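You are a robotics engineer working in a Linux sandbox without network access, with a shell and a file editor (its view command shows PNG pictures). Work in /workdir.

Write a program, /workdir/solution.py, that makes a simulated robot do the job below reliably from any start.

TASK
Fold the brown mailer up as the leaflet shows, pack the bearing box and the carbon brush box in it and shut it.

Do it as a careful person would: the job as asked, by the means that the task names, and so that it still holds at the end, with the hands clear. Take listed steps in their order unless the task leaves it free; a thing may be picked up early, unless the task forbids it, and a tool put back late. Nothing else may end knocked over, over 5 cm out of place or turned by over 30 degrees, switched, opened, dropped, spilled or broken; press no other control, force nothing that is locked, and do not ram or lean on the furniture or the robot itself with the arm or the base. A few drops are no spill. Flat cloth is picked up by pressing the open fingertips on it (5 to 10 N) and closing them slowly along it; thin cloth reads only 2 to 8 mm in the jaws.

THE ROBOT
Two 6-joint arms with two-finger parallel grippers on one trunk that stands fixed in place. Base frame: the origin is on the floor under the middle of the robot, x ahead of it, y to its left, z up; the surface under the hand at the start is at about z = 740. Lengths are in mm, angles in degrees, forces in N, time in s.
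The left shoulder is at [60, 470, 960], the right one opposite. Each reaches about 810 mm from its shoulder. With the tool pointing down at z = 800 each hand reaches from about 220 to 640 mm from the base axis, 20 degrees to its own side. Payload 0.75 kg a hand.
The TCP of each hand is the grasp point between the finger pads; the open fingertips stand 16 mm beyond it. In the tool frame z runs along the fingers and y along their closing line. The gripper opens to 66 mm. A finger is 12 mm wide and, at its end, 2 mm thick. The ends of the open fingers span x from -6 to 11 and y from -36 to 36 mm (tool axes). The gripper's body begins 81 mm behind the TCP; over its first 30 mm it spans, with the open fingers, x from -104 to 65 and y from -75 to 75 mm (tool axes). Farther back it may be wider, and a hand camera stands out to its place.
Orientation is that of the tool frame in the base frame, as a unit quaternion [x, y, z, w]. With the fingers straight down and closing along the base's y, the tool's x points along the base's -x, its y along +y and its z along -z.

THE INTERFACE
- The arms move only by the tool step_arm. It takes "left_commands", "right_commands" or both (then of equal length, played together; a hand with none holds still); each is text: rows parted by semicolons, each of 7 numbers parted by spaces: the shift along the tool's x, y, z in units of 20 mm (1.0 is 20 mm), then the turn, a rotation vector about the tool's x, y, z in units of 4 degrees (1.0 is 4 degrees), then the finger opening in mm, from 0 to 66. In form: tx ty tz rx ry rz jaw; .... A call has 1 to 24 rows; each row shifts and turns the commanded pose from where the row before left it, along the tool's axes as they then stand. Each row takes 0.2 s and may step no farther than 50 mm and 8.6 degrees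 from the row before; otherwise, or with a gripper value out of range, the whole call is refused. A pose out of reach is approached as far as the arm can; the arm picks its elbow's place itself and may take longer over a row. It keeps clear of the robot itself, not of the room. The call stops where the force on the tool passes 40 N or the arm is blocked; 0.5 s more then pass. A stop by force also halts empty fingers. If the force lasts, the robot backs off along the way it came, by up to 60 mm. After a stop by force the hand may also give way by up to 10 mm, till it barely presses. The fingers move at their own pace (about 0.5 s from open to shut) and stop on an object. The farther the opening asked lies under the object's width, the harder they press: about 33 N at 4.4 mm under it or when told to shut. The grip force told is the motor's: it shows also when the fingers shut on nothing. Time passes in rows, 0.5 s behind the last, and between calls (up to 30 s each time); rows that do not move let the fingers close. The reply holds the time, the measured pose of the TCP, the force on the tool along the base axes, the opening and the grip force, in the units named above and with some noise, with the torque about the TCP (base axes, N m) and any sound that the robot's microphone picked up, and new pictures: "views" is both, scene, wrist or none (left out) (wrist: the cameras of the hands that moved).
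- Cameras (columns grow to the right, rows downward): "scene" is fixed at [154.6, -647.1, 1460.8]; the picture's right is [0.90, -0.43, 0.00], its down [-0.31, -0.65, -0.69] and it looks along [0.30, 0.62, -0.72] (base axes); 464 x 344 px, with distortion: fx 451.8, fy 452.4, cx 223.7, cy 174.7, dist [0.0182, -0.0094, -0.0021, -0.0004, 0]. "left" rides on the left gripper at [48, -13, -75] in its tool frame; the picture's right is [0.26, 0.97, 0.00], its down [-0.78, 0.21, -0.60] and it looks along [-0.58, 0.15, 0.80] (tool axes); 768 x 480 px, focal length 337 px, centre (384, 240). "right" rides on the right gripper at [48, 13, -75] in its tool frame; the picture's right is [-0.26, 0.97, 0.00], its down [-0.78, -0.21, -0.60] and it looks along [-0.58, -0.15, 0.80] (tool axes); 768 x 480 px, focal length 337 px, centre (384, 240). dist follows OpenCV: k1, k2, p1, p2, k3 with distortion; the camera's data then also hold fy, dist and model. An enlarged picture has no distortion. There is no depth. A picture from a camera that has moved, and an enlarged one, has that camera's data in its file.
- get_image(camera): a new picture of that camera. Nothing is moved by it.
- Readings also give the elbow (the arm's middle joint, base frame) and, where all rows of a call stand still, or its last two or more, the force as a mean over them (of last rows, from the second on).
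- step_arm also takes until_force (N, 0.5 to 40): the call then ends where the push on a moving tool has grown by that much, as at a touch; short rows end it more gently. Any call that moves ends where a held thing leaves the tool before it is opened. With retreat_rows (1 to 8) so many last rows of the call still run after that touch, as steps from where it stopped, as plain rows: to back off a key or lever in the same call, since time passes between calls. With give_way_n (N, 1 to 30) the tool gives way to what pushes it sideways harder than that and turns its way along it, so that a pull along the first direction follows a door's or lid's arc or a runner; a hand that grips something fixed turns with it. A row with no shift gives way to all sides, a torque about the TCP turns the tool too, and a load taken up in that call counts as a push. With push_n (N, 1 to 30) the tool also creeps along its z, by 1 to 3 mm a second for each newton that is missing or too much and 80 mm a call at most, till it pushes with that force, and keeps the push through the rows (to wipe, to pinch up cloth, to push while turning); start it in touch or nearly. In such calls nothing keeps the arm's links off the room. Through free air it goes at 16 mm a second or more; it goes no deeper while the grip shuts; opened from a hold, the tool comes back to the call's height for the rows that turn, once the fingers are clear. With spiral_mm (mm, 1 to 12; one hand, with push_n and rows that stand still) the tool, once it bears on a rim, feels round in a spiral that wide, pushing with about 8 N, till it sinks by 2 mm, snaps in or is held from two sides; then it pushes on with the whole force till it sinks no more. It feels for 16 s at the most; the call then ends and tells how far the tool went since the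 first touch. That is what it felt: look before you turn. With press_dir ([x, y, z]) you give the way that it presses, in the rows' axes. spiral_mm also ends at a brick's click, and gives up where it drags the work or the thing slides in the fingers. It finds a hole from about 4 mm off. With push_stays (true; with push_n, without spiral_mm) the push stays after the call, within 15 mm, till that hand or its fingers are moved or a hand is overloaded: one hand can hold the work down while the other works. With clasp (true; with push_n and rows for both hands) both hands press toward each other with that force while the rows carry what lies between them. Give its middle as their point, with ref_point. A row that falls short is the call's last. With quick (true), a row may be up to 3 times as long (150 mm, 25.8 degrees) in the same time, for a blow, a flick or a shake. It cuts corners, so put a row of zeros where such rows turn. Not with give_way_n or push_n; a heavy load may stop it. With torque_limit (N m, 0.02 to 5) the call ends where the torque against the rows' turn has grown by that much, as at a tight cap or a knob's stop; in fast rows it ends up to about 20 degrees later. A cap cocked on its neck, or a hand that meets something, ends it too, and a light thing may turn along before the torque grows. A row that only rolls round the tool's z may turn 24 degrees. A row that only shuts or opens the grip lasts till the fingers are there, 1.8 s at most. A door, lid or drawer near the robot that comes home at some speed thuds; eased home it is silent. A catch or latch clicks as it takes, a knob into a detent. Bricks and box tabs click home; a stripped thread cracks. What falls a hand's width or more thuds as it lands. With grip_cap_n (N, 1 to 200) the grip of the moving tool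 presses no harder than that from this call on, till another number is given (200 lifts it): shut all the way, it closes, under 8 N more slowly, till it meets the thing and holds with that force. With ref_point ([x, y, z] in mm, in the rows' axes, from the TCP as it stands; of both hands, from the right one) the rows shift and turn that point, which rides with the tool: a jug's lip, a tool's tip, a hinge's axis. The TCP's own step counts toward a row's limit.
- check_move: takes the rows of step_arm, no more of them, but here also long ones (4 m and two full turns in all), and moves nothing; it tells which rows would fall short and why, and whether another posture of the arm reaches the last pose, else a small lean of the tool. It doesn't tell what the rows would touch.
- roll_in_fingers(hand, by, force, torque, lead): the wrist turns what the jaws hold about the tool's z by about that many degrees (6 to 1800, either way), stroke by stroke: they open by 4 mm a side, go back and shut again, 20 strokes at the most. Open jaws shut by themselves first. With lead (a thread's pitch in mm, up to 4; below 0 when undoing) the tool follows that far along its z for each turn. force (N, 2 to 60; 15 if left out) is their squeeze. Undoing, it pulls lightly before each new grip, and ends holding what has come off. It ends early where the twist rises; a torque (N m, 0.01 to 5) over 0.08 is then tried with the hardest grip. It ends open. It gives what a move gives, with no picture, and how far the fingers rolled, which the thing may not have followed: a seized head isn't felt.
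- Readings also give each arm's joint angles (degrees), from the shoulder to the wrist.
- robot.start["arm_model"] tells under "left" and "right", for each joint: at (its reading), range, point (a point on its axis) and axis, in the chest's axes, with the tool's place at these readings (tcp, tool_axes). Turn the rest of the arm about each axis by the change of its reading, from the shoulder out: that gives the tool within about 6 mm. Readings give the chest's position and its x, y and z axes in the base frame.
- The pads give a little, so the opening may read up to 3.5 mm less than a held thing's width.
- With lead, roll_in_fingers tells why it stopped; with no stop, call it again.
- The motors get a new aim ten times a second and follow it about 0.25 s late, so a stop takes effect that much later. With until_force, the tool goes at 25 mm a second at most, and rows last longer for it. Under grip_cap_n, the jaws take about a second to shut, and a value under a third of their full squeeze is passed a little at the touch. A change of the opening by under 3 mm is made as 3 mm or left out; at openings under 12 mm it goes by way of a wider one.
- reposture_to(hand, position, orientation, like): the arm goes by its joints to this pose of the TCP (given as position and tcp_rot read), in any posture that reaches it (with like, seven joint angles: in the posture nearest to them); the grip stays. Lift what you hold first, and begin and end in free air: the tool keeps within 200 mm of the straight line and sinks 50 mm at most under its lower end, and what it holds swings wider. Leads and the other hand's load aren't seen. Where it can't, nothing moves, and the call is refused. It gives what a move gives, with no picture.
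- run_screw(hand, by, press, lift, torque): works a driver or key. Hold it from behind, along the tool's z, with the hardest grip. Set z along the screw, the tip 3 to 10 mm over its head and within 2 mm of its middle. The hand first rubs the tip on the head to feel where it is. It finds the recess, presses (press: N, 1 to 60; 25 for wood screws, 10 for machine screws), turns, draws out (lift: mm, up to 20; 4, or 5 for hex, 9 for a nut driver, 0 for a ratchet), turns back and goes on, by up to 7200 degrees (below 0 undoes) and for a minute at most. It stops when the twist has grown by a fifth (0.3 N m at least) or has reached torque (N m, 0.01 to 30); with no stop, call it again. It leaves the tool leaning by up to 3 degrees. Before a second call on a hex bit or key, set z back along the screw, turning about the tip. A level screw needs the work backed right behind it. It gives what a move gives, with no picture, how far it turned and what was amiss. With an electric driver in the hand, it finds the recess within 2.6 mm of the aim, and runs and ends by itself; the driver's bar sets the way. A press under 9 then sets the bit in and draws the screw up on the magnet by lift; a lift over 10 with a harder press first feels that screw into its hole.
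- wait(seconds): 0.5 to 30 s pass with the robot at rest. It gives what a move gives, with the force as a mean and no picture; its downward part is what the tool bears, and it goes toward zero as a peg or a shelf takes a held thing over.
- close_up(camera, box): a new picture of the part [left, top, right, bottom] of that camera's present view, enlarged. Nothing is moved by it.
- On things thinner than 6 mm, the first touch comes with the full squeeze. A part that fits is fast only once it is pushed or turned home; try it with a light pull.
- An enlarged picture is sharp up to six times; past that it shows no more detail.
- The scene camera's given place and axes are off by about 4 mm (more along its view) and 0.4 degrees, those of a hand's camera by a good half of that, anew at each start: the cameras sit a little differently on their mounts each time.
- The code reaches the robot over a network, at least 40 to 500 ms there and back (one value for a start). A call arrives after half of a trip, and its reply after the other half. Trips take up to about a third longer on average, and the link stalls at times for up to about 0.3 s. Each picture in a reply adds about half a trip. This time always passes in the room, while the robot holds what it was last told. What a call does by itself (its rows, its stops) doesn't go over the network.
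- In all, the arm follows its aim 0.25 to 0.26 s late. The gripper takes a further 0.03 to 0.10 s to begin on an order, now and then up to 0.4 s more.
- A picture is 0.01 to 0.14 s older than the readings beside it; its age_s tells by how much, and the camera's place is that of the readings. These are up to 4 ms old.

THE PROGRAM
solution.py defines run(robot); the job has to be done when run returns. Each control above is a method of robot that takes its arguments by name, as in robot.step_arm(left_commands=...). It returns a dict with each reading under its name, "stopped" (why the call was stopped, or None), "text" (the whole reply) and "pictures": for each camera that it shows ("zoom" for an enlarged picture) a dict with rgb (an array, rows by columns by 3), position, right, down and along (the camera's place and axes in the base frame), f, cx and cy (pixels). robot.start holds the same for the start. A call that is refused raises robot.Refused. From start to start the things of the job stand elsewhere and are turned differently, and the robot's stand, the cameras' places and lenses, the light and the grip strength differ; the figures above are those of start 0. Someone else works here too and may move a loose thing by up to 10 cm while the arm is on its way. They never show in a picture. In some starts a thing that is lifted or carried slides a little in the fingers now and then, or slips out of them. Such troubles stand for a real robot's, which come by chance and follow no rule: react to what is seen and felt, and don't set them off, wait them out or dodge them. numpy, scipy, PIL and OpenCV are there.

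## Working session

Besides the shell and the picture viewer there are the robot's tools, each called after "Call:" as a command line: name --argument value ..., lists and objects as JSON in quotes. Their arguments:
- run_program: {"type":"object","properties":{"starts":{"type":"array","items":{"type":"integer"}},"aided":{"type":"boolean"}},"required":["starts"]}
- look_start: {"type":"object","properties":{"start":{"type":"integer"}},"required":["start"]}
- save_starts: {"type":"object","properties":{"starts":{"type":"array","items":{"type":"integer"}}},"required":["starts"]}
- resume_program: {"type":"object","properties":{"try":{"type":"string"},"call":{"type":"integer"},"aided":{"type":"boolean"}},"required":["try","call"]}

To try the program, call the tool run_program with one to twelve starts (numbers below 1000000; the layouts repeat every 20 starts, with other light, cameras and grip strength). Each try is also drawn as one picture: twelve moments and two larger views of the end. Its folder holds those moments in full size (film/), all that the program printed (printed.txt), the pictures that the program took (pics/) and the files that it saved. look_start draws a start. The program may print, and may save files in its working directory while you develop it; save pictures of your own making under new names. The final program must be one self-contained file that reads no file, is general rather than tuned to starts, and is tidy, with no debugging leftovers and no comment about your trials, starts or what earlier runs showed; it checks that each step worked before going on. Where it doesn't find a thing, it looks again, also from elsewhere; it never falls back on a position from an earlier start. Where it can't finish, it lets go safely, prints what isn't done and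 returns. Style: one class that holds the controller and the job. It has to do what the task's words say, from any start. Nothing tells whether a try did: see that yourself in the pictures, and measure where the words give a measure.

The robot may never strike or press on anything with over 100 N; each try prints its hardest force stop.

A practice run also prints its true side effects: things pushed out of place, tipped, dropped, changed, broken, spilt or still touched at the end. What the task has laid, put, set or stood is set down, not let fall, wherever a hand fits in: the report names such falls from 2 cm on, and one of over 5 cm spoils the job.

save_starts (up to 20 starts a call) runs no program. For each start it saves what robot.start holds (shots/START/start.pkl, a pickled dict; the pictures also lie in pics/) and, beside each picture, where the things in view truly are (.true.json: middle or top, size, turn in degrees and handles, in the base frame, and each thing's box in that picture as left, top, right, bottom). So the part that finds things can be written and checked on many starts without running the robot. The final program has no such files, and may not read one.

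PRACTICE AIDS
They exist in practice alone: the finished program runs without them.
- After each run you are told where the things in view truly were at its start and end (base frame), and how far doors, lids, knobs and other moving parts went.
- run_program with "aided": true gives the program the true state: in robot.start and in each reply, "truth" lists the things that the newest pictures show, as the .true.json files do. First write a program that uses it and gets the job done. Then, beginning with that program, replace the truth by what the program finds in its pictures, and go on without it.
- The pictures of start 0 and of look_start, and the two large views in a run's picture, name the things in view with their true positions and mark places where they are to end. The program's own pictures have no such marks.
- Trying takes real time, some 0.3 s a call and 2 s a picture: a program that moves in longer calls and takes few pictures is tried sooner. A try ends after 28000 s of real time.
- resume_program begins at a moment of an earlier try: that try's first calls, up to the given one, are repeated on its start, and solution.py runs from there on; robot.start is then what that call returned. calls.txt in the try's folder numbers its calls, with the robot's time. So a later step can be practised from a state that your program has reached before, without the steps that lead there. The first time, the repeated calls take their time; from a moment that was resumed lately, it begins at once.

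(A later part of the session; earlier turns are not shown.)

```bash
cd /workdir; sed -n 1,250p src/5_job.py
```

```text
    # ---------------------------------------------------------------- working the card

    def hold(self, hand, x, y, azimuth, tilt, roll=0, weight=25, z=None):
        """Holds the mailer down with the shut fingertips."""
        down = self.point(hand, vec(x, y, z or BOARD + 5 * cos_sin(tilt)[1]), azimuth, tilt, roll)
        way = [above(down, 50, 70), above(down, 12), down]
        self.travel(hand, way)
        self.move(hand, way[:2], grip_cap_n=200)
        self.check_unmoved(hand)
        self.move(hand, [down], 4)
        for _ in range(3):
            self.bear(hand, down, weight)
            if abs(self.reply[hand + "_force"][2] - weight) < 3:
                break

    def start_crease(self, sites, out, length, squeeze=12, weight=27, drag=4):
        """Lifts a flat panel: one fingertip presses inside its crease, the other pinches its edge, and the hand rolls.

        A site is a hand and a point of the edge, which lies by length from the crease in the direction out."""
        def pose(hand, edge, facing, angle, shift=0, up=0, push=0):
            c, s = cos_sin(angle)
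            along, rise = 64 - length + length * c, length * s - BOARD
            z = turn(np.cross(out, EZ) * np.degrees(np.arctan2(rise, along))) @ -EZ
            return self.at(hand, edge + (shift - 64) * out + (BOARD + up - min(0, length * s)) * EZ, z,
                           facing * np.cross(out, EZ), np.hypot(along, rise), -out, -push * EZ)

        def course(*way):
            return [pose(*way, 0, 5, 110), pose(*way, 0), pose(*way, 54)]

        way = self.best_way([(*site, facing) for site in sites for facing in (1, -1)], course)
        hand, roll = way[0], partial(pose, *way)
        inward = -self.box[:3, :3] @ (out * (SIDE[hand], 1, 1))
        self.travel(hand, course(*way))
        self.move(hand, [roll(-2, 5, 40), roll(-2, 5, 6)], grip_cap_n=squeeze)
        self.check_unmoved(hand)
        self.settle(hand)
        self.move(hand, [roll(-2, 5, 0, 4), roll(-2, -5, 0, 4), roll(-2, -3, 0, 4)], 2)
        self.bear(hand, roll(1, -3), weight)
        play = 0
        for angle in range(2, 55, 4):
            T, jaw, _ = roll(angle, -3)
            held = self.bear(hand, (T, jaw - play - 4.5), weight, drag * inward, stay=2 * (angle < 4), gripping=True)
            play = jaw - self.grip(hand)
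            if not held or play > 7:
                break
        here = self.aimed(hand), min(66, self.reply[hand + "_grip_width"] + 4), -14 * EZ
        self.move(hand, [here], stay=1, grip_cap_n=200)
        self.move(hand, [above(here, 8)], 5)
        self.move(hand, [roll(angle, 0, 40), roll(angle / 2, 0, 110)], 15)

    def drag(self):
        """Pinches the strip of floor between two slots and slides the blank toward its site, as far as one hand can."""
        def pose(hand, side, wrist, x=0, z=1.5, jaw=25, push=2, part=0):
            T, jaw, force = self.at(hand, vec(86.5 * side - 4.7 * wrist + x, 0, z + 2.4), lean(90 - 90 * wrist, 27), wrist * EX,
                                    jaw, force=-push * EZ)
            return blend(self.box, self.site, part) @ inverse(self.box) @ T, jaw, force

        def course(hand, *grasp):
            path = [pose(hand, *grasp, 0, 90, 58)] + [pose(hand, *grasp, part=part) for part in np.linspace(0, 1, 11)]
            while path and (self.strain(hand, path) > 0 or self.posture(hand, path) is None):
                path.pop()
            return path

        way, path = max((((hand, side, wrist), course(hand, side, wrist)) for wrist, side, hand in product((1, -1), (1, -1), HANDS)),
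                        key=lambda found: len(found[1]))
        if len(path) < 3:
            raise Failed("no hand can slide the blank")
        hand, grasp = way[0], partial(pose, *way)
        self.travel(hand, path)
        self.move(hand, [grasp(0, z, 58, 0) for z in (30, 8)])
        self.check_unmoved(hand)
        self.settle(hand)
        self.move(hand, [grasp(0, 3, 58, 0)] + [grasp(x, 1.5, 58, 6) for x in (0, -5, 5, 0)], 3)
        self.move(hand, [grasp(push=6)], stay=4, grip_cap_n=16)
        if self.grip(hand) > 30:
            self.move(hand, path[1:], 8, gripping=True)
            self.box = on_bench(*place_of(self.aimed(hand) @ inverse(path[1][0]) @ self.box))
        here = self.aimed(hand), 50, -3 * EZ
        self.move(hand, [here], stay=2, grip_cap_n=200)
        self.move(hand, [above(here, 10)], 3)
        self.move(hand, [above(here, 80)])

    def shift(self):
        """Takes the mailer by its front wall and slides it to its site."""
        def pose(hand, part, z, jaw):
            T, jaw, force = self.at(hand, vec(35, -56.5, z), lean(0, 8), EX, jaw)
            return blend(self.box, self.site, part) @ inverse(self.box) @ T, jaw, force

        def course(hand):
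            return [pose(hand, 0, 110, 50)] + [pose(hand, part, 35, 0) for part in np.linspace(0, 1, 6)]

        hand, = self.best_way([(hand,) for hand in HANDS], course)
        self.travel(hand, course(hand))
        self.move(hand, [pose(hand, 0, z, 50) for z in (110, 70)], 15)
        self.check_unmoved(hand)
        self.move(hand, [pose(hand, 0, 35, 50)], 15)
        self.settle(hand)
        self.move(hand, course(hand)[1:2], stay=5, grip_cap_n=16)
        self.move(hand, course(hand)[1:], 8)
        self.settle(hand)
        self.box = self.site
        self.move(hand, [pose(hand, 1, 35, 40)], stay=1, grip_cap_n=200)
        self.move(hand, [pose(hand, 1, 110, 40)], 15)

    def front_wall(self, hand):
        """Scoops the front wall up with one of the open fingers and bends it far over, so that it springs back upright."""
        def pose(angle, reach, tilt, jaw, push=0):
            c, s = cos_sin(angle)
            z = turn(EY * np.interp(angle, (45, 120), (0, 18))) @ turn(EX * tilt) @ -EZ
            return self.at(hand, vec(60, -56.5 - reach * c - 1.5 * s, 1.5 + reach * s - 1.5 * c), z, EX, jaw, -EY, push * vec(0, s, c))

        keys = [(2, 62, 23, 66, 0), (2, 47, 25, 66, 0), (22, 45, 28, 66, 3), (45, 44, 28, 60, 4), (90, 42, 20, 40, 5),
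                (120, 44, 15, 30, 6), (138, 46, 10, 20, 6), (150 + 3 * self.tries, 46, 8, 20, 12)]
        way = [pose(60, 110, 15, 66), pose(20, 68, 20, 66), pose(*keys[0])]
        if self.seen["front"] > 55:
            keys = keys_from(keys, self.seen["front"] - 25)
            way = [above(pose(*keys[0]), up) for up in (70, 0)]
        self.hold(OTHER[hand], 55, 15, 20, 42)
        self.travel(hand, way + [pose(*key) for key in keys])
        self.move(hand, way, 12)
        self.sweep(hand, pose, keys, 6)
        self.press(hand, pose(*keys[-1]), 26)
        self.call("wait", seconds=6)
        self.sweep(hand, pose, [keys[-1], (140, 46, 10, 20, 5), (110, 44, 18, 30, 2), (78, 46, 22, 30, 0), (80, 110, 15, 30, 0)])
        self.withdraw(OTHER[hand])
        self.angles.update({"front": 88, "left front ear": -25, "right front ear": -25})

    def behind_lid(self, hand, angle, reach, x, azimuth, tilt, forward=0, down=0):
        """Waypoint of the fingertips on the outside of the back wall and the lid, when these stand at that angle."""
        c, s = cos_sin(angle)
        return self.point(hand, vec(x, 56.5 + reach * c + 3.5 * s, 1.5 + reach * s - 3.5 * c), azimuth, tilt, force=vec(0, -forward, -down))

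    def lift_lid(self, hand):
        """Reaches under the lid from the side and sets it upright, while the other hand holds the floor."""
        pose = partial(self.behind_lid, hand)
        keys = [(6, 115, 165, 10, 50), (6, 115, 119, 10, 50), (20, 115, 116, 18, 62), (35, 110, 100, 28, 76), (55, 105, 70, 30, 80),
                (75, 80, 45, 30, 76), (88, 60, 40, 30, 70), (60, 70, 50, 30, 74), (37, 90, 72, 28, 76), (36, 110, 170, 26, 72)]
        way = [pose(40, 150, 190, 10, 50), pose(*keys[0])]
        self.hold(OTHER[hand], 30, -5, -12, 30, roll=180)
        self.travel(hand, way + [pose(*key) for key in keys])
        self.move(hand, way, 15)
        self.sweep(hand, pose, keys)
        self.withdraw(OTHER[hand])
        self.angles["back"] = 45

    def back_wall(self, hand):
        """Bends the back wall far over the floor, while the other hand holds a side flap."""
        pose = partial(self.behind_lid, hand)
        keys = keys_from([(33, 108, 78, 27, 75, 0, 0), (55, 110, 66, 30, 80, 0, 1), (75, 88, 56, 30, 76, 2, 2), (100, 70, 46, 30, 62, 3, 3),
                          (122, 60, 34, 22, 48, 3, 4), (137, 52, 26, 10, 38, 3, 6), (151 + 3 * self.tries, 47, 24, 0, 30, 1, 12)],
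                         np.clip(self.seen["back"] - 12, 33, 70))
        way = [pose(*keys[0][:2], x, *keys[0][3:5]) for x in (170, keys[0][2])]
        self.hold(OTHER[hand], 115, -12, -8, 49, weight=32)
        self.travel(hand, way + [pose(*key) for key in keys])
        self.move(hand, way, 15)
        self.sweep(hand, pose, keys)
        self.press(hand, pose(*keys[-1]), 18)
        self.call("wait", seconds=6)
        self.sweep(hand, pose, [keys[-1], (140, 50, 35, 10, 35, 0, 4), (110, 55, 45, 25, 52, 0, 0), (70, 60, 60, 30, 66, 0, 0)])
        self.move(hand, [pose(65, 65, 200, 25, 55)])
        self.withdraw(OTHER[hand])
        self.angles.update({"back": 86, "left back ear": -15, "right back ear": -15})

    def pinch_flap(self, hand, name, root, keys):
        """Pushes a flap of an upright wall round with one finger and pinches it against the wall, which the other finger backs."""
        side, name = np.sign(root[1]), f"{hand} {name}"

        def pose(angle, reach, height, azimuth, tilt, clear):
            c, s = cos_sin(angle)
            tip = vec(*root, height) + reach * vec(c, -side * s, 0) + 2 * vec(s, side * c, 0)
            return self.at(hand, tip, lean(azimuth, tilt), heading(azimuth, 90), np.clip(58 + clear - side * tip[1], 0, 66), -side * EY)

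        way = [above((pose(*keys[0])[0], 0), up, back) for up, back in ((40, 60), (0, 0))]
        self.travel(hand, way + [pose(*key) for key in keys])
        self.move(hand, way, 15)
        self.sweep(hand, pose, keys)
        self.call("wait", seconds=4)
        T, jaw, _ = pose(*keys[-1])
        out = T[:3, 1] * np.sign(T[:3, 1] @ self.box[:3, 1] * side)
        self.move(hand, [(frame(p=out * (jaw - width) / 2) @ T, width, NO_FORCE) for width in np.linspace(jaw, 64, 7)[1:]])
        wide = frame(p=out * (jaw - 58) / 2) @ T, 66
        self.move(hand, [above(wide, 0, back) for back in (0, 85)], 12)
        self.angles[name] = 88

    def ears(self, hand):
        self.hold(OTHER[hand], 30, -25, -13, 20, roll=194)
        self.pinch_flap(hand, "back ear", (90, 56.5), [(-52, 46, 27, -18, 52, 4), (30, 44, 28, -14, 48, 6), (90, 38, 36, -10, 51, 16),
                                                       (105, 35, 38, -8, 55, 16), (120, 32, 39, -5, 60, 3), (152, 31, 39, -3, 65, -2)])
        self.pinch_flap(hand, "front ear", (90, -56.5), [(-50, 46, 28, 0, 20, 4), (30, 44, 28, 0, 22, 6), (90, 38, 30, 0, 22, 14),
                                                         (105, 36, 31, 0, 21, 14), (120, 34, 32, 0, 20, 3), (152, 33, 32, 0, 20, -2)])
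        self.withdraw(OTHER[hand])

    def side_wall(self, hand):
        """Scoops a side flap up with the outer finger, rolls it over the ears with the inner one and pinches it shut."""
        def pose(finger, outer, top, inner, reach, gap, depth, tilt, roll, jaw, push=0):
            T, z = fold({"right outer": outer, "right top": top, "right inner": inner})["right inner"], lean(0, tilt)
            return self.at(hand, apply(T, [155.1 + reach, -11, -gap]) + depth * z, z, turn(-EZ * roll) @ EY, jaw, finger * EX, push * T[:3, 2])

        lift = [(1, 0, 0, 24, 60, 0, 17, 15, 15, 66), (1, 0, 0, 24, 52, 0, 14, 15, 15, 66), (1, 12, 8, 34, 52, 0, 14, 12, 12, 60),
                (1, 35, 14, 42, 38, 0, 0, 12, 8, 40), (1, 65, 14, 44, 38, 0, 0, 12, 4, 26), (1, 92, 14, 44, 38, 0, 0, 12, 4, 26)]
        change = [lift[-2], (1, 38, 2, 25, 38, 4, 0, 12, 8, 40), (1, 38, 2, 25, 38, 4, -40, 12, 8, 40),
                  (-1, 35, 2, 25, 38, 14, -45, 12, 8, 66), (-1, 35, 2, 25, 38, 14, 0, 12, 8, 66)]
        over = [(-1, 35, 2, 25, 18, 12, 0, 12, 8, 66, 0), (-1, 60, 8, 34, 16, 2, 0, 12, 4, 66, 1), (-1, 90, 15, 42, 14, 1, 0, 12, 0, 66, 6),
                (-1, 90, 45, 42, 14, 1, 0, 12, 0, 66, 8), (-1, 90, 75, 42, 14, 1, 0, 12, 0, 66, 8), (-1, 90, 90, 42, 16, 1, 0, 12, 0, 66, 7),
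                (-1, 90, 90, 50, 36, 0, 0, 10, 0, 44, 4), (-1, 90, 80, 75, 38, 0, 0, 6, 0, 28, 4), (-1, 90, 75, 95, 38, 0, 0, 2, 0, 17, 2),
                (-1, 90, 90, 90, 36, 0, 0, 0, 0, 10, 0)]
        way = [pose(1, 0, 0, 24, 64, 0, -60, 15, 15, 66), pose(*lift[0])]
        self.hold(OTHER[hand], 28, -25, -13, 20, roll=194)
        self.travel(hand, way + [pose(*key) for key in lift + over])
        self.move(hand, way, 15)
        self.sweep(hand, pose, lift)
        self.move(hand, [pose(*key) for key in change + over[:1]], 15)
        self.sweep(hand, pose, over, 6)
        T = self.aimed(hand)
        for jaw, push in (7, 2), (6, 10), (3, 16):
            self.move(hand, [(T, jaw, -push * EZ)], stay=3)
        self.move(hand, [(self.tool(hand), 30, NO_FORCE)], stay=2)
        self.move(hand, [above((T, 30), 80)])
        self.withdraw(OTHER[hand])
        self.angles.update({f"{hand} {name}": 90 for name in ("outer", "top", "inner")})

    def lock_side(self, hand):
        """Presses on top of a rolled side wall, so that its tabs click into the floor's slots."""
        def pose(z, push=0):
            return self.at(hand, vec(87.5, -11, z), -EZ, EY, force=-push * EZ)

        self.travel(hand, [pose(130), pose(58)])
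        self.move(hand, [pose(66)])
        self.check_unmoved(hand)
        self.settle(hand)
        self.move(hand, [pose(58, 3), pose(58, 20 + 5 * self.tries)], 3, stay=2)
        self.move(hand, [pose(66)], 5)
        self.move(hand, [pose(130)])

    def hold_goods(self, hand):
        """Holds the mailer down by the small box on the hand's own side."""
        self.hold(hand, 33, 0, -90, 25, roll=181, z=21.5)

    def tuck(self):
        """Takes the tuck flap loosely between the fingers, from the side, and turns it about its crease."""
        def pose(angle, lead, x, jaw):
            T = fold({"back": 89, "tuck": angle})["tuck"]
            return self.at("right", apply(T, [x, 250, 1.5]), -EX, turn(EX * lead) @ T[:3, :3] @ -EY, jaw)

        keys = [(0, 0, 140, 40), (0, 0, 58, 40), (0, 0, 58, 7), (10, 20, 58, 7), (40, 24, 58, 7), (80, 24, 58, 7), (115, 24, 58, 7)]
        self.hold_goods("left")
        self.travel("right", [pose(*key) for key in keys])
        self.sweep("right", pose, keys)
        self.call("wait", seconds=3)
        self.sweep("right", pose, [keys[-1], (62, 5, 58, 7), (58, 0, 58, 28), (58, 0, 140, 28)])
```

```bash
cd /workdir; sed -n 250,470p src/5_job.py; cat src/dev_hooks.py; cat tools/build.py tools/dry2.py
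```

```text
        self.sweep("right", pose, [keys[-1], (62, 5, 58, 7), (58, 0, 58, 28), (58, 0, 140, 28)])
        self.withdraw("left")
        self.angles["tuck"] = 57

    def wing(self, hand):
        self.hold_goods(OTHER[hand])
        self.pinch_flap(hand, "wing", (82, 56.5), [(-25, 36, 103, 0, 70, 4), (30, 36, 103, 0, 70, 4), (90, 35, 104, 0, 70, 8),
                                                   (105, 33, 105, 0, 70, 8), (120, 31, 106, 0, 70, 3), (150, 30, 106, 0, 70, -2)])
        self.withdraw(OTHER[hand])

    def shut(self):
        """One finger leads the lid down while the other bends the tuck flap in behind the front wall."""
        def pose(lid, behind, tilt, jaw, gap=0, back=0, down=0):
            T = fold({"back": 89, "lid": lid})["lid"]
            z = turn(EX * tilt) @ lean(0, np.interp(lid, (0, 54), (28, 15)))
            return self.at("right", apply(T, [5, 221.1 - behind, -gap]), z, EX, jaw, EY, vec(0, back, -down))

        keys = [(0, 12, 10, 34, 46, 0, 0), (25, 26, 4, 34, 31, -2, 0), (50, 34, 0, 34, 22, -1, 1), (55, 11, 2, 34, 1, 0, 2),
                (56, 17, 16, 34, 0, 2, 2), (56, 22, 27, 29, 0, 5, 2), (65, 22, 34, 29, 0, 5, 2), (73, 22, 39, 29, 0, 5, 3),
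                (76, 22, 22, 52, 0, 0, 4), (84, 24, 5, 56, 0, 0, 5), (92, 25, 0, 56, 0, 0, 7)]
        way = [above(pose(*keys[0]), up) for up in (70, 0)]
        self.hold("left", 90, 0, 0, 45, roll=-90, weight=18, z=59)
        self.travel("right", way + [pose(*key) for key in keys])
        self.move("right", way, 15)
        self.sweep("right", pose, keys, 6)
        self.call("wait", seconds=6)
        self.sweep("right", pose, [keys[-1], (92, 25, 0, 56, 15, 0, 0), (92, 25, 0, 56, 90, 0, 0)])
        self.withdraw("left")
        self.angles.update({"lid": 90, "tuck": 88})

    # ---------------------------------------------------------------- the small boxes

    def carry(self, name, target):
        """Takes a small box by its sides and sets it down at the target."""
        shape = GOODS[name][0]
        width, length, _ = shape["size"]
        R, wide = aim(lean(-90, 12), EY), min(66, width + 20)

        def pose(place, up, jaw=0, ahead=0):
            return place @ frame(R, vec(0, ahead, 6 + up) - R @ TIP), jaw, NO_FORCE

        def turns():
            return [self.goods[name] @ frame(turn(EZ * yaw)) for yaw in range(0, 360, 90 if width == length else 180)]

        def course(hand, start):
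            return [pose(start, 115, 66, 28), pose(start, 0), pose(target, 85, ahead=-30), pose(target, 0)]

        def set_down(place):
            self.move(hand, [pose(place, -1)], 8, stay=1)
            self.move(hand, [pose(place, 0, width + 7)], stay=2, grip_cap_n=200)
            self.move(hand, [pose(place, 65, width + 7), pose(place, 110, width + 7, -40)], 12)
            self.goods[name] = place

        if self.goods.get(name) is None:
            self.find(name)
        hand, start = self.best_way(list(product(HANDS, turns())), course)
        self.travel(hand, course(hand, start))
        self.move(hand, course(hand, start)[:1])
        self.goods[name] = spot(shape, self.picture(hand), start[2, 3] - TABLE)
        if self.goods[name] is None or not any(near(start, place, 25, 20) for place in turns()):
            raise Failed(f"the {name} is no longer where it was")
        start = min(turns(), key=lambda place: np.linalg.norm(place[:3, :3] - start[:3, :3]))
        self.move(hand, [pose(start, 70, wide), pose(start, 30, wide)])
        self.settle(hand)
        self.move(hand, [pose(start, 0, wide)], 8)
        self.goods[name] = None
        self.move(hand, [pose(start, 0)], stay=5, grip_cap_n=20)
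        self.move(hand, [pose(start, 85)], 15, gripping=True)
        if abs(self.grip(hand) - width) > 5:
            raise Failed(f"the {name} isn't in the fingers")
        self.travel(hand, course(hand, start)[2:])
        self.move(hand, [pose(target, 65)], gripping=True)
        if abs(self.grip(hand) - width) > 5:
            raise Failed(f"the {name} has slipped out")
        try:
            self.check_unmoved(hand)
        except Failed:
            self.travel(hand, [pose(start, 85), pose(start, 0)])
            set_down(start)
            raise
        self.settle(hand)
        set_down(target)

    def choose_sites(self):
        """Chooses the hand that lifts the lid, where the bench is barer, and where the mailer stands for each part of the job."""
        self.bench = [*self.views.values(), *filter(None, [self.look_down(hand, *place) for hand in HANDS for place in ((540, 330), (430, 220))])]
        zone = np.array(list(product(range(450, 600, 10), range(200, 380, 10), [TABLE])))
        self.lead = min(HANDS, key=lambda hand: cluttered(self.bench, zone * (1, -SIDE[hand], 1)))
        s = -SIDE[self.lead]
        self.sites = dict(creases=on_bench(365, 10 * s, -90), walls=on_bench(388, 30 * s, 12 * s - 90), box=on_bench(385, 5 * s - 5, -88))

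    def make_room(self, name):
        """Moves a small box to bare bench nearby if it lies where the blank or a hand is to go."""
        shape, hand, _ = GOODS[name]
        card, stops = surface(self.angles), [self.box, *self.sites.values()]
        reach = list(product(np.arange(120, 290, 20) * SIDE[self.lead], range(115, 240, 20), [0]))
        swept = np.concatenate([apply(blend(a, b, part), card[card[:, 2] < 35]) for a, b in zip(stops, stops[1:]) for part in np.linspace(0, 1, 6)]
                               + [apply(self.sites["walls"], reach)])

        def clearance(place, points=swept):
            return (np.abs(apply(inverse(place), points)[:, :2]) - shape["size"][:2] / 2).max(1)

        def merit(place):
            foot = apply(place, np.array(list(product(np.linspace(-0.7, 0.7, 7), np.linspace(-0.7, 0.7, 7), [0]))) * shape["size"])
            return (min(clearance(place).min(), 32) - 80 * cluttered(self.bench, foot[clearance(self.goods[name], foot) > 12])
                    - 0.03 * np.linalg.norm(place[:3, 3] - self.goods[name][:3, 3]))

        self.find(name)
        if clearance(self.goods[name]).min() > 16:
            return self.cleared.add(name)
        places = [on_bench(x, -y * SIDE[hand], -90) for x in range(290, 551, 10) for y in range(160, 401, 10) if np.hypot(x - 100, y - 470) < 530]
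        self.carry(name, max(places, key=merit))

    def berth(self, name):
        return self.box @ frame(p=(*GOODS[name][2], BOARD))

    def is_packed(self, name):
        """Whether the small box is seen to lie in its place, clear of where the lid's flaps go."""
        shape, own, _ = GOODS[name]
        place = spot(shape, self.views[OTHER[own]], BOARD)
        if place is None or not near(self.box, place, 90, 181):
            return False
        self.goods[name] = place
        x, y, _ = apply(inverse(self.box) @ place, shape["corners"][:, 1:]).T
        return np.abs(x).max() < 76 and y.min() > -45 and near(self.berth(name), place, (9, 15, 9), 181)

    # ---------------------------------------------------------------- the job

    def back_off(self):
        """Lets go and draws both hands back."""
        for hand in sorted(set(HANDS) - set(self.parked), key=lambda hand: -self.force[hand][2]):
            with suppress(Failed):
                opening = min(66, self.reply[hand + "_grip_width"] + 12) if self.reply[hand + "_grip_width"] > 2 else 0
                self.move(hand, [(self.tool(hand), opening, NO_FORCE)], stay=2, grip_cap_n=200)
                if self.tool(hand)[2, 3] < 960:
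                    self.withdraw(hand)

    def attempt(self, action, worked=()):
        try:
            action()
        except Failed as trouble:
            print("Trouble:", trouble)
            self.back_off()
        if self.calibrated:
            self.look(worked)

    def achieve(self, what, done, action, worked=(), tries=4):
        """Does the action, with the mailer at its site, till a look shows that it is done."""
        for self.tries in range(tries):
            if done():
                return
            for _ in range(5):
                if self.site is not None and not near(self.site, self.box, (16, 9, 9), 4):
                    self.attempt(self.shift if self.angles["front"] > 60 else self.drag)
            self.attempt(action, worked)
        if not done():
            raise Failed(f"{what} didn't work")

    def bend(self, least, action, tries=4):
        """Does the action till these creases are bent by at least so much."""
        self.achieve("bending the " + " and the ".join(least), lambda: all(self.angles[name] >= least[name] for name in least),
                     action, least, tries)

    def prepare(self):
        self.achieve("calibrating the arms", lambda: self.calibrated, self.calibrate)
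        self.bend({"back": 15}, partial(self.start_crease, list(product(HANDS, (vec(102, 108.3, 0), vec(-102, 108.3, 0)))), EY, 52), 8)
        self.achieve("looking over the bench", lambda: self.sites, self.choose_sites)
        for name in GOODS:
            self.achieve(f"moving the {name} aside", lambda: name in self.cleared, partial(self.make_room, name), tries=5)
        self.site = self.sites["creases"]
        for hand in HANDS:
            self.bend({hand + " inner": 14}, partial(self.start_crease, [(hand, vec(207.4, 0, 0))], EX, 56, 8, 25, 2), 8)

    def raise_walls(self):
        self.site = self.sites["walls"]
        self.bend({"front": 15}, partial(self.start_crease, list(product(HANDS, (vec(60, -111.4, 0), vec(-60, -111.4, 0)))), -EY, 55), 8)
        self.bend({"front": 84}, partial(self.front_wall, OTHER[self.lead]))
        self.bend({"back": 38}, partial(self.lift_lid, self.lead))
        self.bend({"back": 84}, partial(self.back_wall, self.lead))

    def turn_ears_in(self):
        self.site = self.sites["box"]
        for hand in HANDS:
            self.bend({hand + " front ear": 65, hand + " back ear": 65}, partial(self.ears, hand))

    def roll_sides(self):
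        for hand in HANDS:
            clicks = self.clicks
            self.bend({hand + " outer": 75, hand + " top": 55, hand + " inner": 65}, partial(self.side_wall, hand))
            self.achieve(f"locking the {hand} side wall", lambda: self.clicks >= clicks + 2, partial(self.lock_side, hand), tries=3)

    def pack(self):
        for name in GOODS:
            self.achieve(f"packing the {name}", partial(self.is_packed, name), lambda: self.carry(name, self.berth(name)), tries=6)

    def close(self):
        self.bend({"tuck": 42}, self.tuck)
        for hand in reversed(HANDS):
            self.bend({hand + " wing": 78}, partial(self.wing, hand))
        self.bend({"lid": 85, "tuck": 75}, self.shut)

    def run(self):
        stages = {"starting the creases": self.prepare, "raising the front and back walls": self.raise_walls,
                  "turning the ears in": self.turn_ears_in, "rolling the side walls over": self.roll_sides,
                  "packing the two boxes": self.pack, "shutting the lid": self.close}
        for what in list(stages):
            try:
                stages[what]()
            except Failed as trouble:
                self.back_off()
                print(f"Stopped, as {trouble}. Not done: {', '.join(stages)}.")
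                return
            del stages[what]
        print("The mailer is folded, packed and shut.")


def run(robot):
    MailerPacker(robot).run()
import os, pickle, time
NAMES = {'front wall': 'front', 'back wall': 'back', 'lid': 'lid', 'tuck flap': 'tuck'}
for s_ in HANDS:
    NAMES.update({s_ + ' ' + a: s_ + ' ' + b for a, b in (('front ear', 'front ear'), ('back ear', 'back ear'), ('outer wall', 'outer'), ('wall top', 'top'), ('inner wall', 'inner'), ('lid wing', 'wing'))})
NAMES = {'brown mailer ' + k: v for k, v in NAMES.items()}
def short(n): return ''.join(w[0] for w in n.split()) if ' ' in n else n[0].upper()
def fmt(v, n=0): return '(' + ','.join(f'{x:.{n}f}' for x in v) + ')'
def note(*a):
    with open('dev.txt', 'a') as f: print(*a, file=f)
_print = print
def print(*a):
    note('PRINT', *a); _print(*a)
class Dev(MailerPacker):
    ncall = 0; W = np.eye(4); stage = ''; op = ''; depth = 0
    def call(s, name, **a):
        try: r = super().call(name, **a)
        except Failed as e: note('REFUSED', name, a, e); raise
        s.ncall += 1
        for t in r.get('truth') or []:
            if r.get('pictures'): s.truth[t['name']] = dict(t, call=s.ncall)
        if r.get('heard') or r.get('stopped'): note('  ', s.ncall, r.get('heard') or '', r.get('stopped') or '')
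        with open('log.pkl', 'ab') as f:
            pickle.dump(dict(n=s.ncall, name=name, op=s.op, args=a, reply={k: v for k, v in r.items() if k not in ('pictures', 'text', 'truth')}, box=s.box, goal=dict(s.goal), force=dict(s.force),
                             tool={h: s.tool(h) for h in HANDS}, aimed={h: s.aimed(h) for h in HANDS}, jaw=dict(s.jaw)), f)
        return r
    def save(s, rgb, kind, **meta):
        os.makedirs('my', exist_ok=True); f = f'my/{s.ncall:04d}_{kind}'
        cv2.imwrite(f + '.jpg', np.ascontiguousarray(np.asarray(rgb)[:, :, ::-1]).astype(np.uint8), [cv2.IMWRITE_JPEG_QUALITY, 97, cv2.IMWRITE_JPEG_SAMPLING_FACTOR, cv2.IMWRITE_JPEG_SAMPLING_FACTOR_444])
        pickle.dump(dict(meta, box=s.box, angles=dict(s.angles), seen=dict(s.seen), truth=dict(s.truth), W=s.W, op=s.op, n=s.ncall, parked=list(s.parked), goods=dict(s.goods)), open(f + '.pkl', 'wb'))
    def picture(s, hand):
        v = super().picture(hand); s.save(v['rgb'], hand, view={k: x for k, x in v.items() if k != 'rgb'}, q=s.joints(hand), errors=s.errors[hand], tool=s.tool(hand)); return v
    def true_place(s, name='brown mailer'):
        t = s.truth[name]; return s.W @ on_bench(*t['centre'][:2], t['yaw'])
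    def peek(s, tag=''):
        c = s.scene; v = dict(c, eye=frame(square(np.array([c['right'], c['down'], c['along']]).T), c['position'])); P = apply(s.box, (0, 20, 50)); u = project(v, P); w = 230 * c['f'] / np.linalg.norm(P - v['eye'][:3, 3])
        r = s.call('close_up', camera='scene', box=[int(x) for x in (max(0, u[0] - w), max(0, u[1] - w * .75), min(464, u[0] + w), min(344, u[1] + w * .75))])
        s.save(r['pictures']['zoom']['rgb'], 'zoom')
        if s.truth:
            B = inverse(s.box); t = s.truth['brown mailer']
            note('   peek', s.ncall, tag, ' '.join(f"{short(v)}{s.truth[k]['now']:.0f}" for k, v in NAMES.items() if s.truth.get(k, {}).get('call') == s.ncall), 'box', fmt(np.array(place_of(B @ s.true_place()))), 'tilt', t['tilt'],
                 *[f"{h[0]}F{fmt(B[:3, :3] @ s.reply[h + '_force'])} w{s.reply[h + '_grip_width']:.0f} err{fmt(B[:3, :3] @ apply(s.tool(h) - s.aimed(h), TIP))}" for h in HANDS if h not in s.parked])
    def sweep(s, hand, pose, keys, step=10):
        if s.op not in OPT.get('peek', '').split(','): return super().sweep(hand, pose, keys, step)
        for a, b in zip(keys, keys[1:]): super().sweep(hand, pose, [a, b], step); s.peek(fmt(b[:5]))
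    def calibrate(s):
        super().calibrate()
        if s.truth: s.W = np.eye(4); s.W = s.box @ inverse(s.true_place())
        note('  errors', fmt(s.errors['left'], 1), fmt(s.errors['right'], 1), 'W', fmt(place_of(s.W), 1))
    def look(s, worked=()):
        n0 = s.ncall; expected = dict(s.angles); trouble = None
        try: super().look(worked)
        except Failed as e:
            if not OPT.get('truth'): raise
            note('  LOOK FAILED'); s.survey(); s.box = s.true_place()
        text = f'  look {s.ncall} t{s.reply["time_s"]:.0f} ' + fmt(place_of(s.box)) + (' off' + fmt(place_of(inverse(s.true_place()) @ s.box), 1) if s.truth else '')
        for k, v in NAMES.items():
            t = s.truth.get(k); fresh = t and t['call'] > n0
            if v in worked or (fresh and abs(t['now'] - s.angles[v]) > 4) or (not fresh and abs(expected[v] - s.angles[v]) > 4): text += f" {short(v)}{s.angles[v]:.0f}" + (f"/{t['now']:.0f}" if fresh else '/?')
            if OPT.get('truth') and (fresh or 'ear' in v): s.angles[v] = s.seen[v] = t['now'] if fresh else expected[v]
        note(text)
    def spot_note(s, name):
        if s.goods.get(name) is not None and name in s.truth:
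            d = np.array(place_of(inverse(s.true_place(name)) @ s.goods[name])); d[2] = (d[2] + 45) % 90 - 45
            note('  ', name, fmt(place_of(s.goods[name])), 'off', fmt(d, 1), 'age', s.ncall - s.truth[name]['call'])
    def find(s, name): super().find(name); s.spot_note(name)
    def is_packed(s, name):
        ok = super().is_packed(name)
        note('   packed?', name, ok, 'truly', fmt(place_of(inverse(s.box) @ s.true_place(name)), 1) if name in s.truth else ''); s.spot_note(name); return ok
    def choose_sites(s): super().choose_sites(); note('   lead', s.lead)
    def attempt(s, action, worked=()):
        s.op = getattr(action, 'func', action).__name__
        d = {k: v for k, v in s.__dict__.items() if k not in ('robot', 'views', 'bench')}; d['reply'] = {k: v for k, v in s.reply.items() if k != 'pictures'}
        os.makedirs('state', exist_ok=True); pickle.dump(d, open(f'state/{s.ncall}.pkl', 'wb'))
        note(f'[{s.ncall}]', s.op, *[a for a in getattr(action, 'args', ()) if isinstance(a, str)], *[short(w) for w in worked], f'try{s.tries}')
        super().attempt(action, worked)
STAGES = ['prepare', 'raise_walls', 'turn_ears_in', 'roll_sides', 'pack', 'close']
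def staged(name):
    def f(s):
        if s.stage and STAGES.index(name) < STAGES.index(s.stage): return
        if STAGES.index(name) > STAGES.index(OPT.get('last', 'close')): raise Failed('dev stop')
        s.stage = name; getattr(MailerPacker, name)(s)
    return f
for n_ in STAGES: setattr(Dev, n_, staged(n_))
def run(robot):
    t = time.process_time()
    if OPT.get('resume'):
        s = Dev.__new__(Dev); s.__dict__.update(pickle.load(open(f'/workdir/runs/{OPT["resume"].split("/")[0]}/state/{OPT["resume"].split("/")[1]}.pkl', 'rb')))
        s.robot = robot; s.reply.update(robot.start); s.bench = []; s.survey()
    else:
        s = Dev(robot); s.truth = {t['name']: dict(t, call=0) for t in robot.start.get('truth', [])}; s.scene = {k: v for k, v in robot.start['pictures']['scene'].items() if k != 'rgb'}
    try:
        exec(OPT.get('do', 's.run()'))
    except Exception:
        import traceback; print(traceback.format_exc()[-900:])
    note('cpu', round(time.process_time() - t), 'time', s.reply['time_s'], 'calls', s.ncall)
"""build.py [dev [resume state pkl] [first stage] [last stage]] -> solution.py"""
import sys,glob
s=''.join(open(f).read() for f in sorted(glob.glob('/workdir/src/[0-9]_*.py')))
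if len(sys.argv)>1 and sys.argv[1]=='dev':
    s+='\n\nOPT=%r\n'%dict(a.split('=',1) for a in sys.argv[2:])+open('/workdir/src/dev_hooks.py').read()
open('/workdir/solution.py','w').write(s); compile(s,'solution.py','exec'); print(len(s.split('\n')),'lines')
"""dry2.py layouts... : runs src with a fake robot that does as told and renders plain pictures"""
import sys,glob,pickle,time,json,os
sys.path[:0]=['/workdir/tools']
exec(''.join(open(f).read() for f in sorted(glob.glob('/workdir/src/[0-9]_*.py'))))
from scipy.spatial import cKDTree
np.set_printoptions(suppress=True,precision=1,linewidth=200)
def truth(s):
    T={}
    for f in glob.glob(f'/workdir/shots/{s}/pics/*.true.json'):
        j=json.load(open(f))
        for t in (j if isinstance(j,list) else j.get('things',j)): T[t['name']]=t
    return T
DENSE=np.array([(x,y,z) for b in BLOCKS[1:] for x in np.linspace(*b[:2],6) for y in np.linspace(*b[2:4],7) for z in np.linspace(*b[4:],5)]+[(5,0,16),(5,0,0)])
class Fake:
    class Refused(Exception): pass
    def __init__(s,n):
        s.start=pickle.load(open(f'/workdir/shots/{n}/start.pkl','rb')); T=truth(n); t=T['brown mailer']; s.rng=np.random.default_rng(n)
        s.box=on_bench(*t['centre'][:2],t['yaw']); s.angles={}; s.t=0; s.calls=0; s.pics=0
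        s.goods={k:on_bench(*T[k]['centre'][:2],T[k]['yaw']+90) for k in GOODS}
        s.err={h:ARM_SPREAD*s.rng.normal(size=20)*.7 for h in HANDS}; s.held=None; s.shorts=[340,430,240,240,440,330,285,365,440,330,240,380,440,285,245,335,350,440,450,340][n]
    def reply(s):
        c=s.c; r=dict(stopped=None,text=''); s.calls+=1
        for h in HANDS:
            T=c.chain(h,c.goal[h])[0]; j=c.jaw[h]
            w=j+4 if j>20 and j<66 else j
            if j==25: w=34
            if j==0 and s.held: w=GOODS[s.held][0]['size'][0]
            r.update({h+'_position':T[:3,3],h+'_tcp_rot':to_quaternion(T[:3,:3]),h+'_joint angles':np.insert(c.goal[h],2,0),h+'_force':-c.force[h],h+'_grip_width':w,h+'_finger_force':8})
        return r
    def step_arm(s,**a):
        for h in HANDS:
            if h+'_commands' in a:
                R=np.array([r.split() for r in a[h+'_commands'].split(';')],float); assert len(R)<=24 and np.linalg.norm(R[:,:3],axis=1).max()<2.5 and np.linalg.norm(R[:,3:6],axis=1).max()<2.15 and 0<=R[:,6].min() and R[:,6].max()<=66,R
        s.t+=.2*len(R)+.8; return s.reply()
    def reposture_to(s,**a): json.dumps(a); s.t+=3.5; return s.reply()
    def wait(s,seconds): s.t+=seconds+.3; return s.reply()
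    def get_image(s,camera):
        s.pics+=1; s.t+=.4; c=s.c; v=dict(f=337,cx=384,cy=240,eye=c.eye(camera,c.goal[camera],s.err[camera]),rgb=np.full((480,768,3),140,np.float32))
        def put(shape,F,col):
            m=cv2.resize(shadow(v,shape,F,2).astype(np.float32),(768,480),interpolation=cv2.INTER_AREA)[...,None]; v['rgb']=v['rgb']*(1-m)+m*np.float32(col)
        put(small_box(270,300,10,''),on_bench(430,s.shorts+150,0)[None],(70,90,130)); put(small_box(500,300,.1,''),on_bench(450,s.shorts-730-150,0)[None],(90,125,100))
        put(MAILER,s.box@np.array(list(fold(s.angles).values())),(170,140,105))
        for k,T in s.goods.items():
            w,l,h=GOODS[k][0]['size']; put(GOODS[k][0],T[None],(50,80,170) if k[0]=='b' else (220,120,50)); put(small_box(w-14,l-14,.1,''),(T@frame(p=h*EZ))[None],(200,200,200))
        return dict(stopped=None,text='',pictures={camera:dict(f=337,cx=384,cy=240,rgb=v['rgb'].astype(np.uint8))})
POSES=[]
class Dry(MailerPacker):
    worst={}; quiet=False
    def arm(s,h):
        T,_,J=s.chain(h,s.goal[h],s.errors[h]); f=unit(J[4]-J[2]); a=unit(np.cross(f,EZ)); b=np.cross(f,a)
        return np.r_[apply(T,DENSE),[J[4]-f*t+38*(a*np.cos(k)+b*np.sin(k)) for t in range(0,240,30) for k in np.arange(0,6.28,.78)]]
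    def order(s,h,q,f):
        t=time.process_time(); w=s.worst
        w['q5']=min(w.get('q5',99),abs(q[4])); w['strain']=max(w.get('strain',-99),s.strain(h,[(s.chain(h,q,s.errors[h])[0],)])); s.spent+=time.process_time()-t
        return super().order(h,q,f)
    def call(s,name,**a):
        t=time.process_time(); w=s.worst
        if name!='get_image': w['apart']=min(w.get('apart',999),cKDTree(s.arm('left')).query(s.arm('right'))[0].min())
        if name=='step_arm':
            for h in HANDS:
                if h+'_commands' in a and s.aimed(h)[2,3]<900: POSES.append((s.op,h,s.goal[h]))
        r=super().call(name,**a); s.spent+=time.process_time()-t; return r
    def swing(s,h,q):
        t=time.process_time(); ob=s.obstacles(h); m=np.min([s.room(h,v,ob) for v in np.linspace(s.goal[h],q,12)[1:-1]],0); s.worst['swing']=min(s.worst.get('swing',99),m[1:].min()); s.spent+=time.process_time()-t
        super().swing(h,q)
    def carry(s,name,target):
        s.robot.held=name; super().carry(name,target); s.robot.held=None; s.robot.goods[name]=s.to_true(target); s.note+=f' {name[:4]}->{np.array(place_of(target)).round()}'
    def to_true(s,T): return on_bench(*place_of(s.W@T))@frame(p=EZ*(T[2,3]-TABLE))
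    def calibrate(s):
        super().calibrate(); s.W=s.robot.box@inverse(s.box)
    def look(s,worked=()):
        ears={n:a for n,a in s.angles.items() if 'ear' in n}; super().look(worked); s.angles.update(ears); s.seen.update(ears)
    def choose_sites(s): super().choose_sites(); s.note=s.lead
    def lock_side(s,h): super().lock_side(h); s.clicks+=2
    def attempt(s,action,worked=()):
        s.op=getattr(action,'func',action).__name__; s.worst.clear(); s.note=''; t0=s.robot.t
        def act():
            action()
            if s.op=='start_crease': s.robot.angles.update({n:23 for n in worked})
            else: s.robot.angles.update({n:a for n,a in s.angles.items() if a!=s.seen[n]})
            if s.op in('drag','shift'): s.robot.box=s.to_true(s.box)
        super().attempt(act,worked)
        bad={n:round(a-s.robot.angles.get(n,0)) for n,a in s.angles.items() if abs(a-s.robot.angles.get(n,0))>4}
        w={k:int(v) for k,v in s.worst.items()}
        if not s.quiet or w.get('q5',99)<10 or w.get('strain',0)>12 or w.get('apart',99)<(2 if s.op=='side_wall' else 14) or w.get('swing',99)<10 or bad or s.note or s.op=='drag':
            print(f' {s.op} {list(worked)[:1]} {s.robot.t-t0:.0f}s',w,np.array(place_of(s.box)).round(),bad or '',s.note)
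if __name__=='__main__':
    for n in sys.argv[1:]:
        r=Fake(int(n)); c=r.c=Dry(r); c.spent=0; c.quiet=len(sys.argv)>2; t=time.process_time(); print('layout',n,np.array(place_of(r.box)).round()); c.run()
        print(f' sim {r.t:.0f}s calls {r.calls} pics {r.pics} cpu {time.process_time()-t-c.spent:.0f}')
    pickle.dump(POSES,open('/tmp/poses.pkl','wb'))
```

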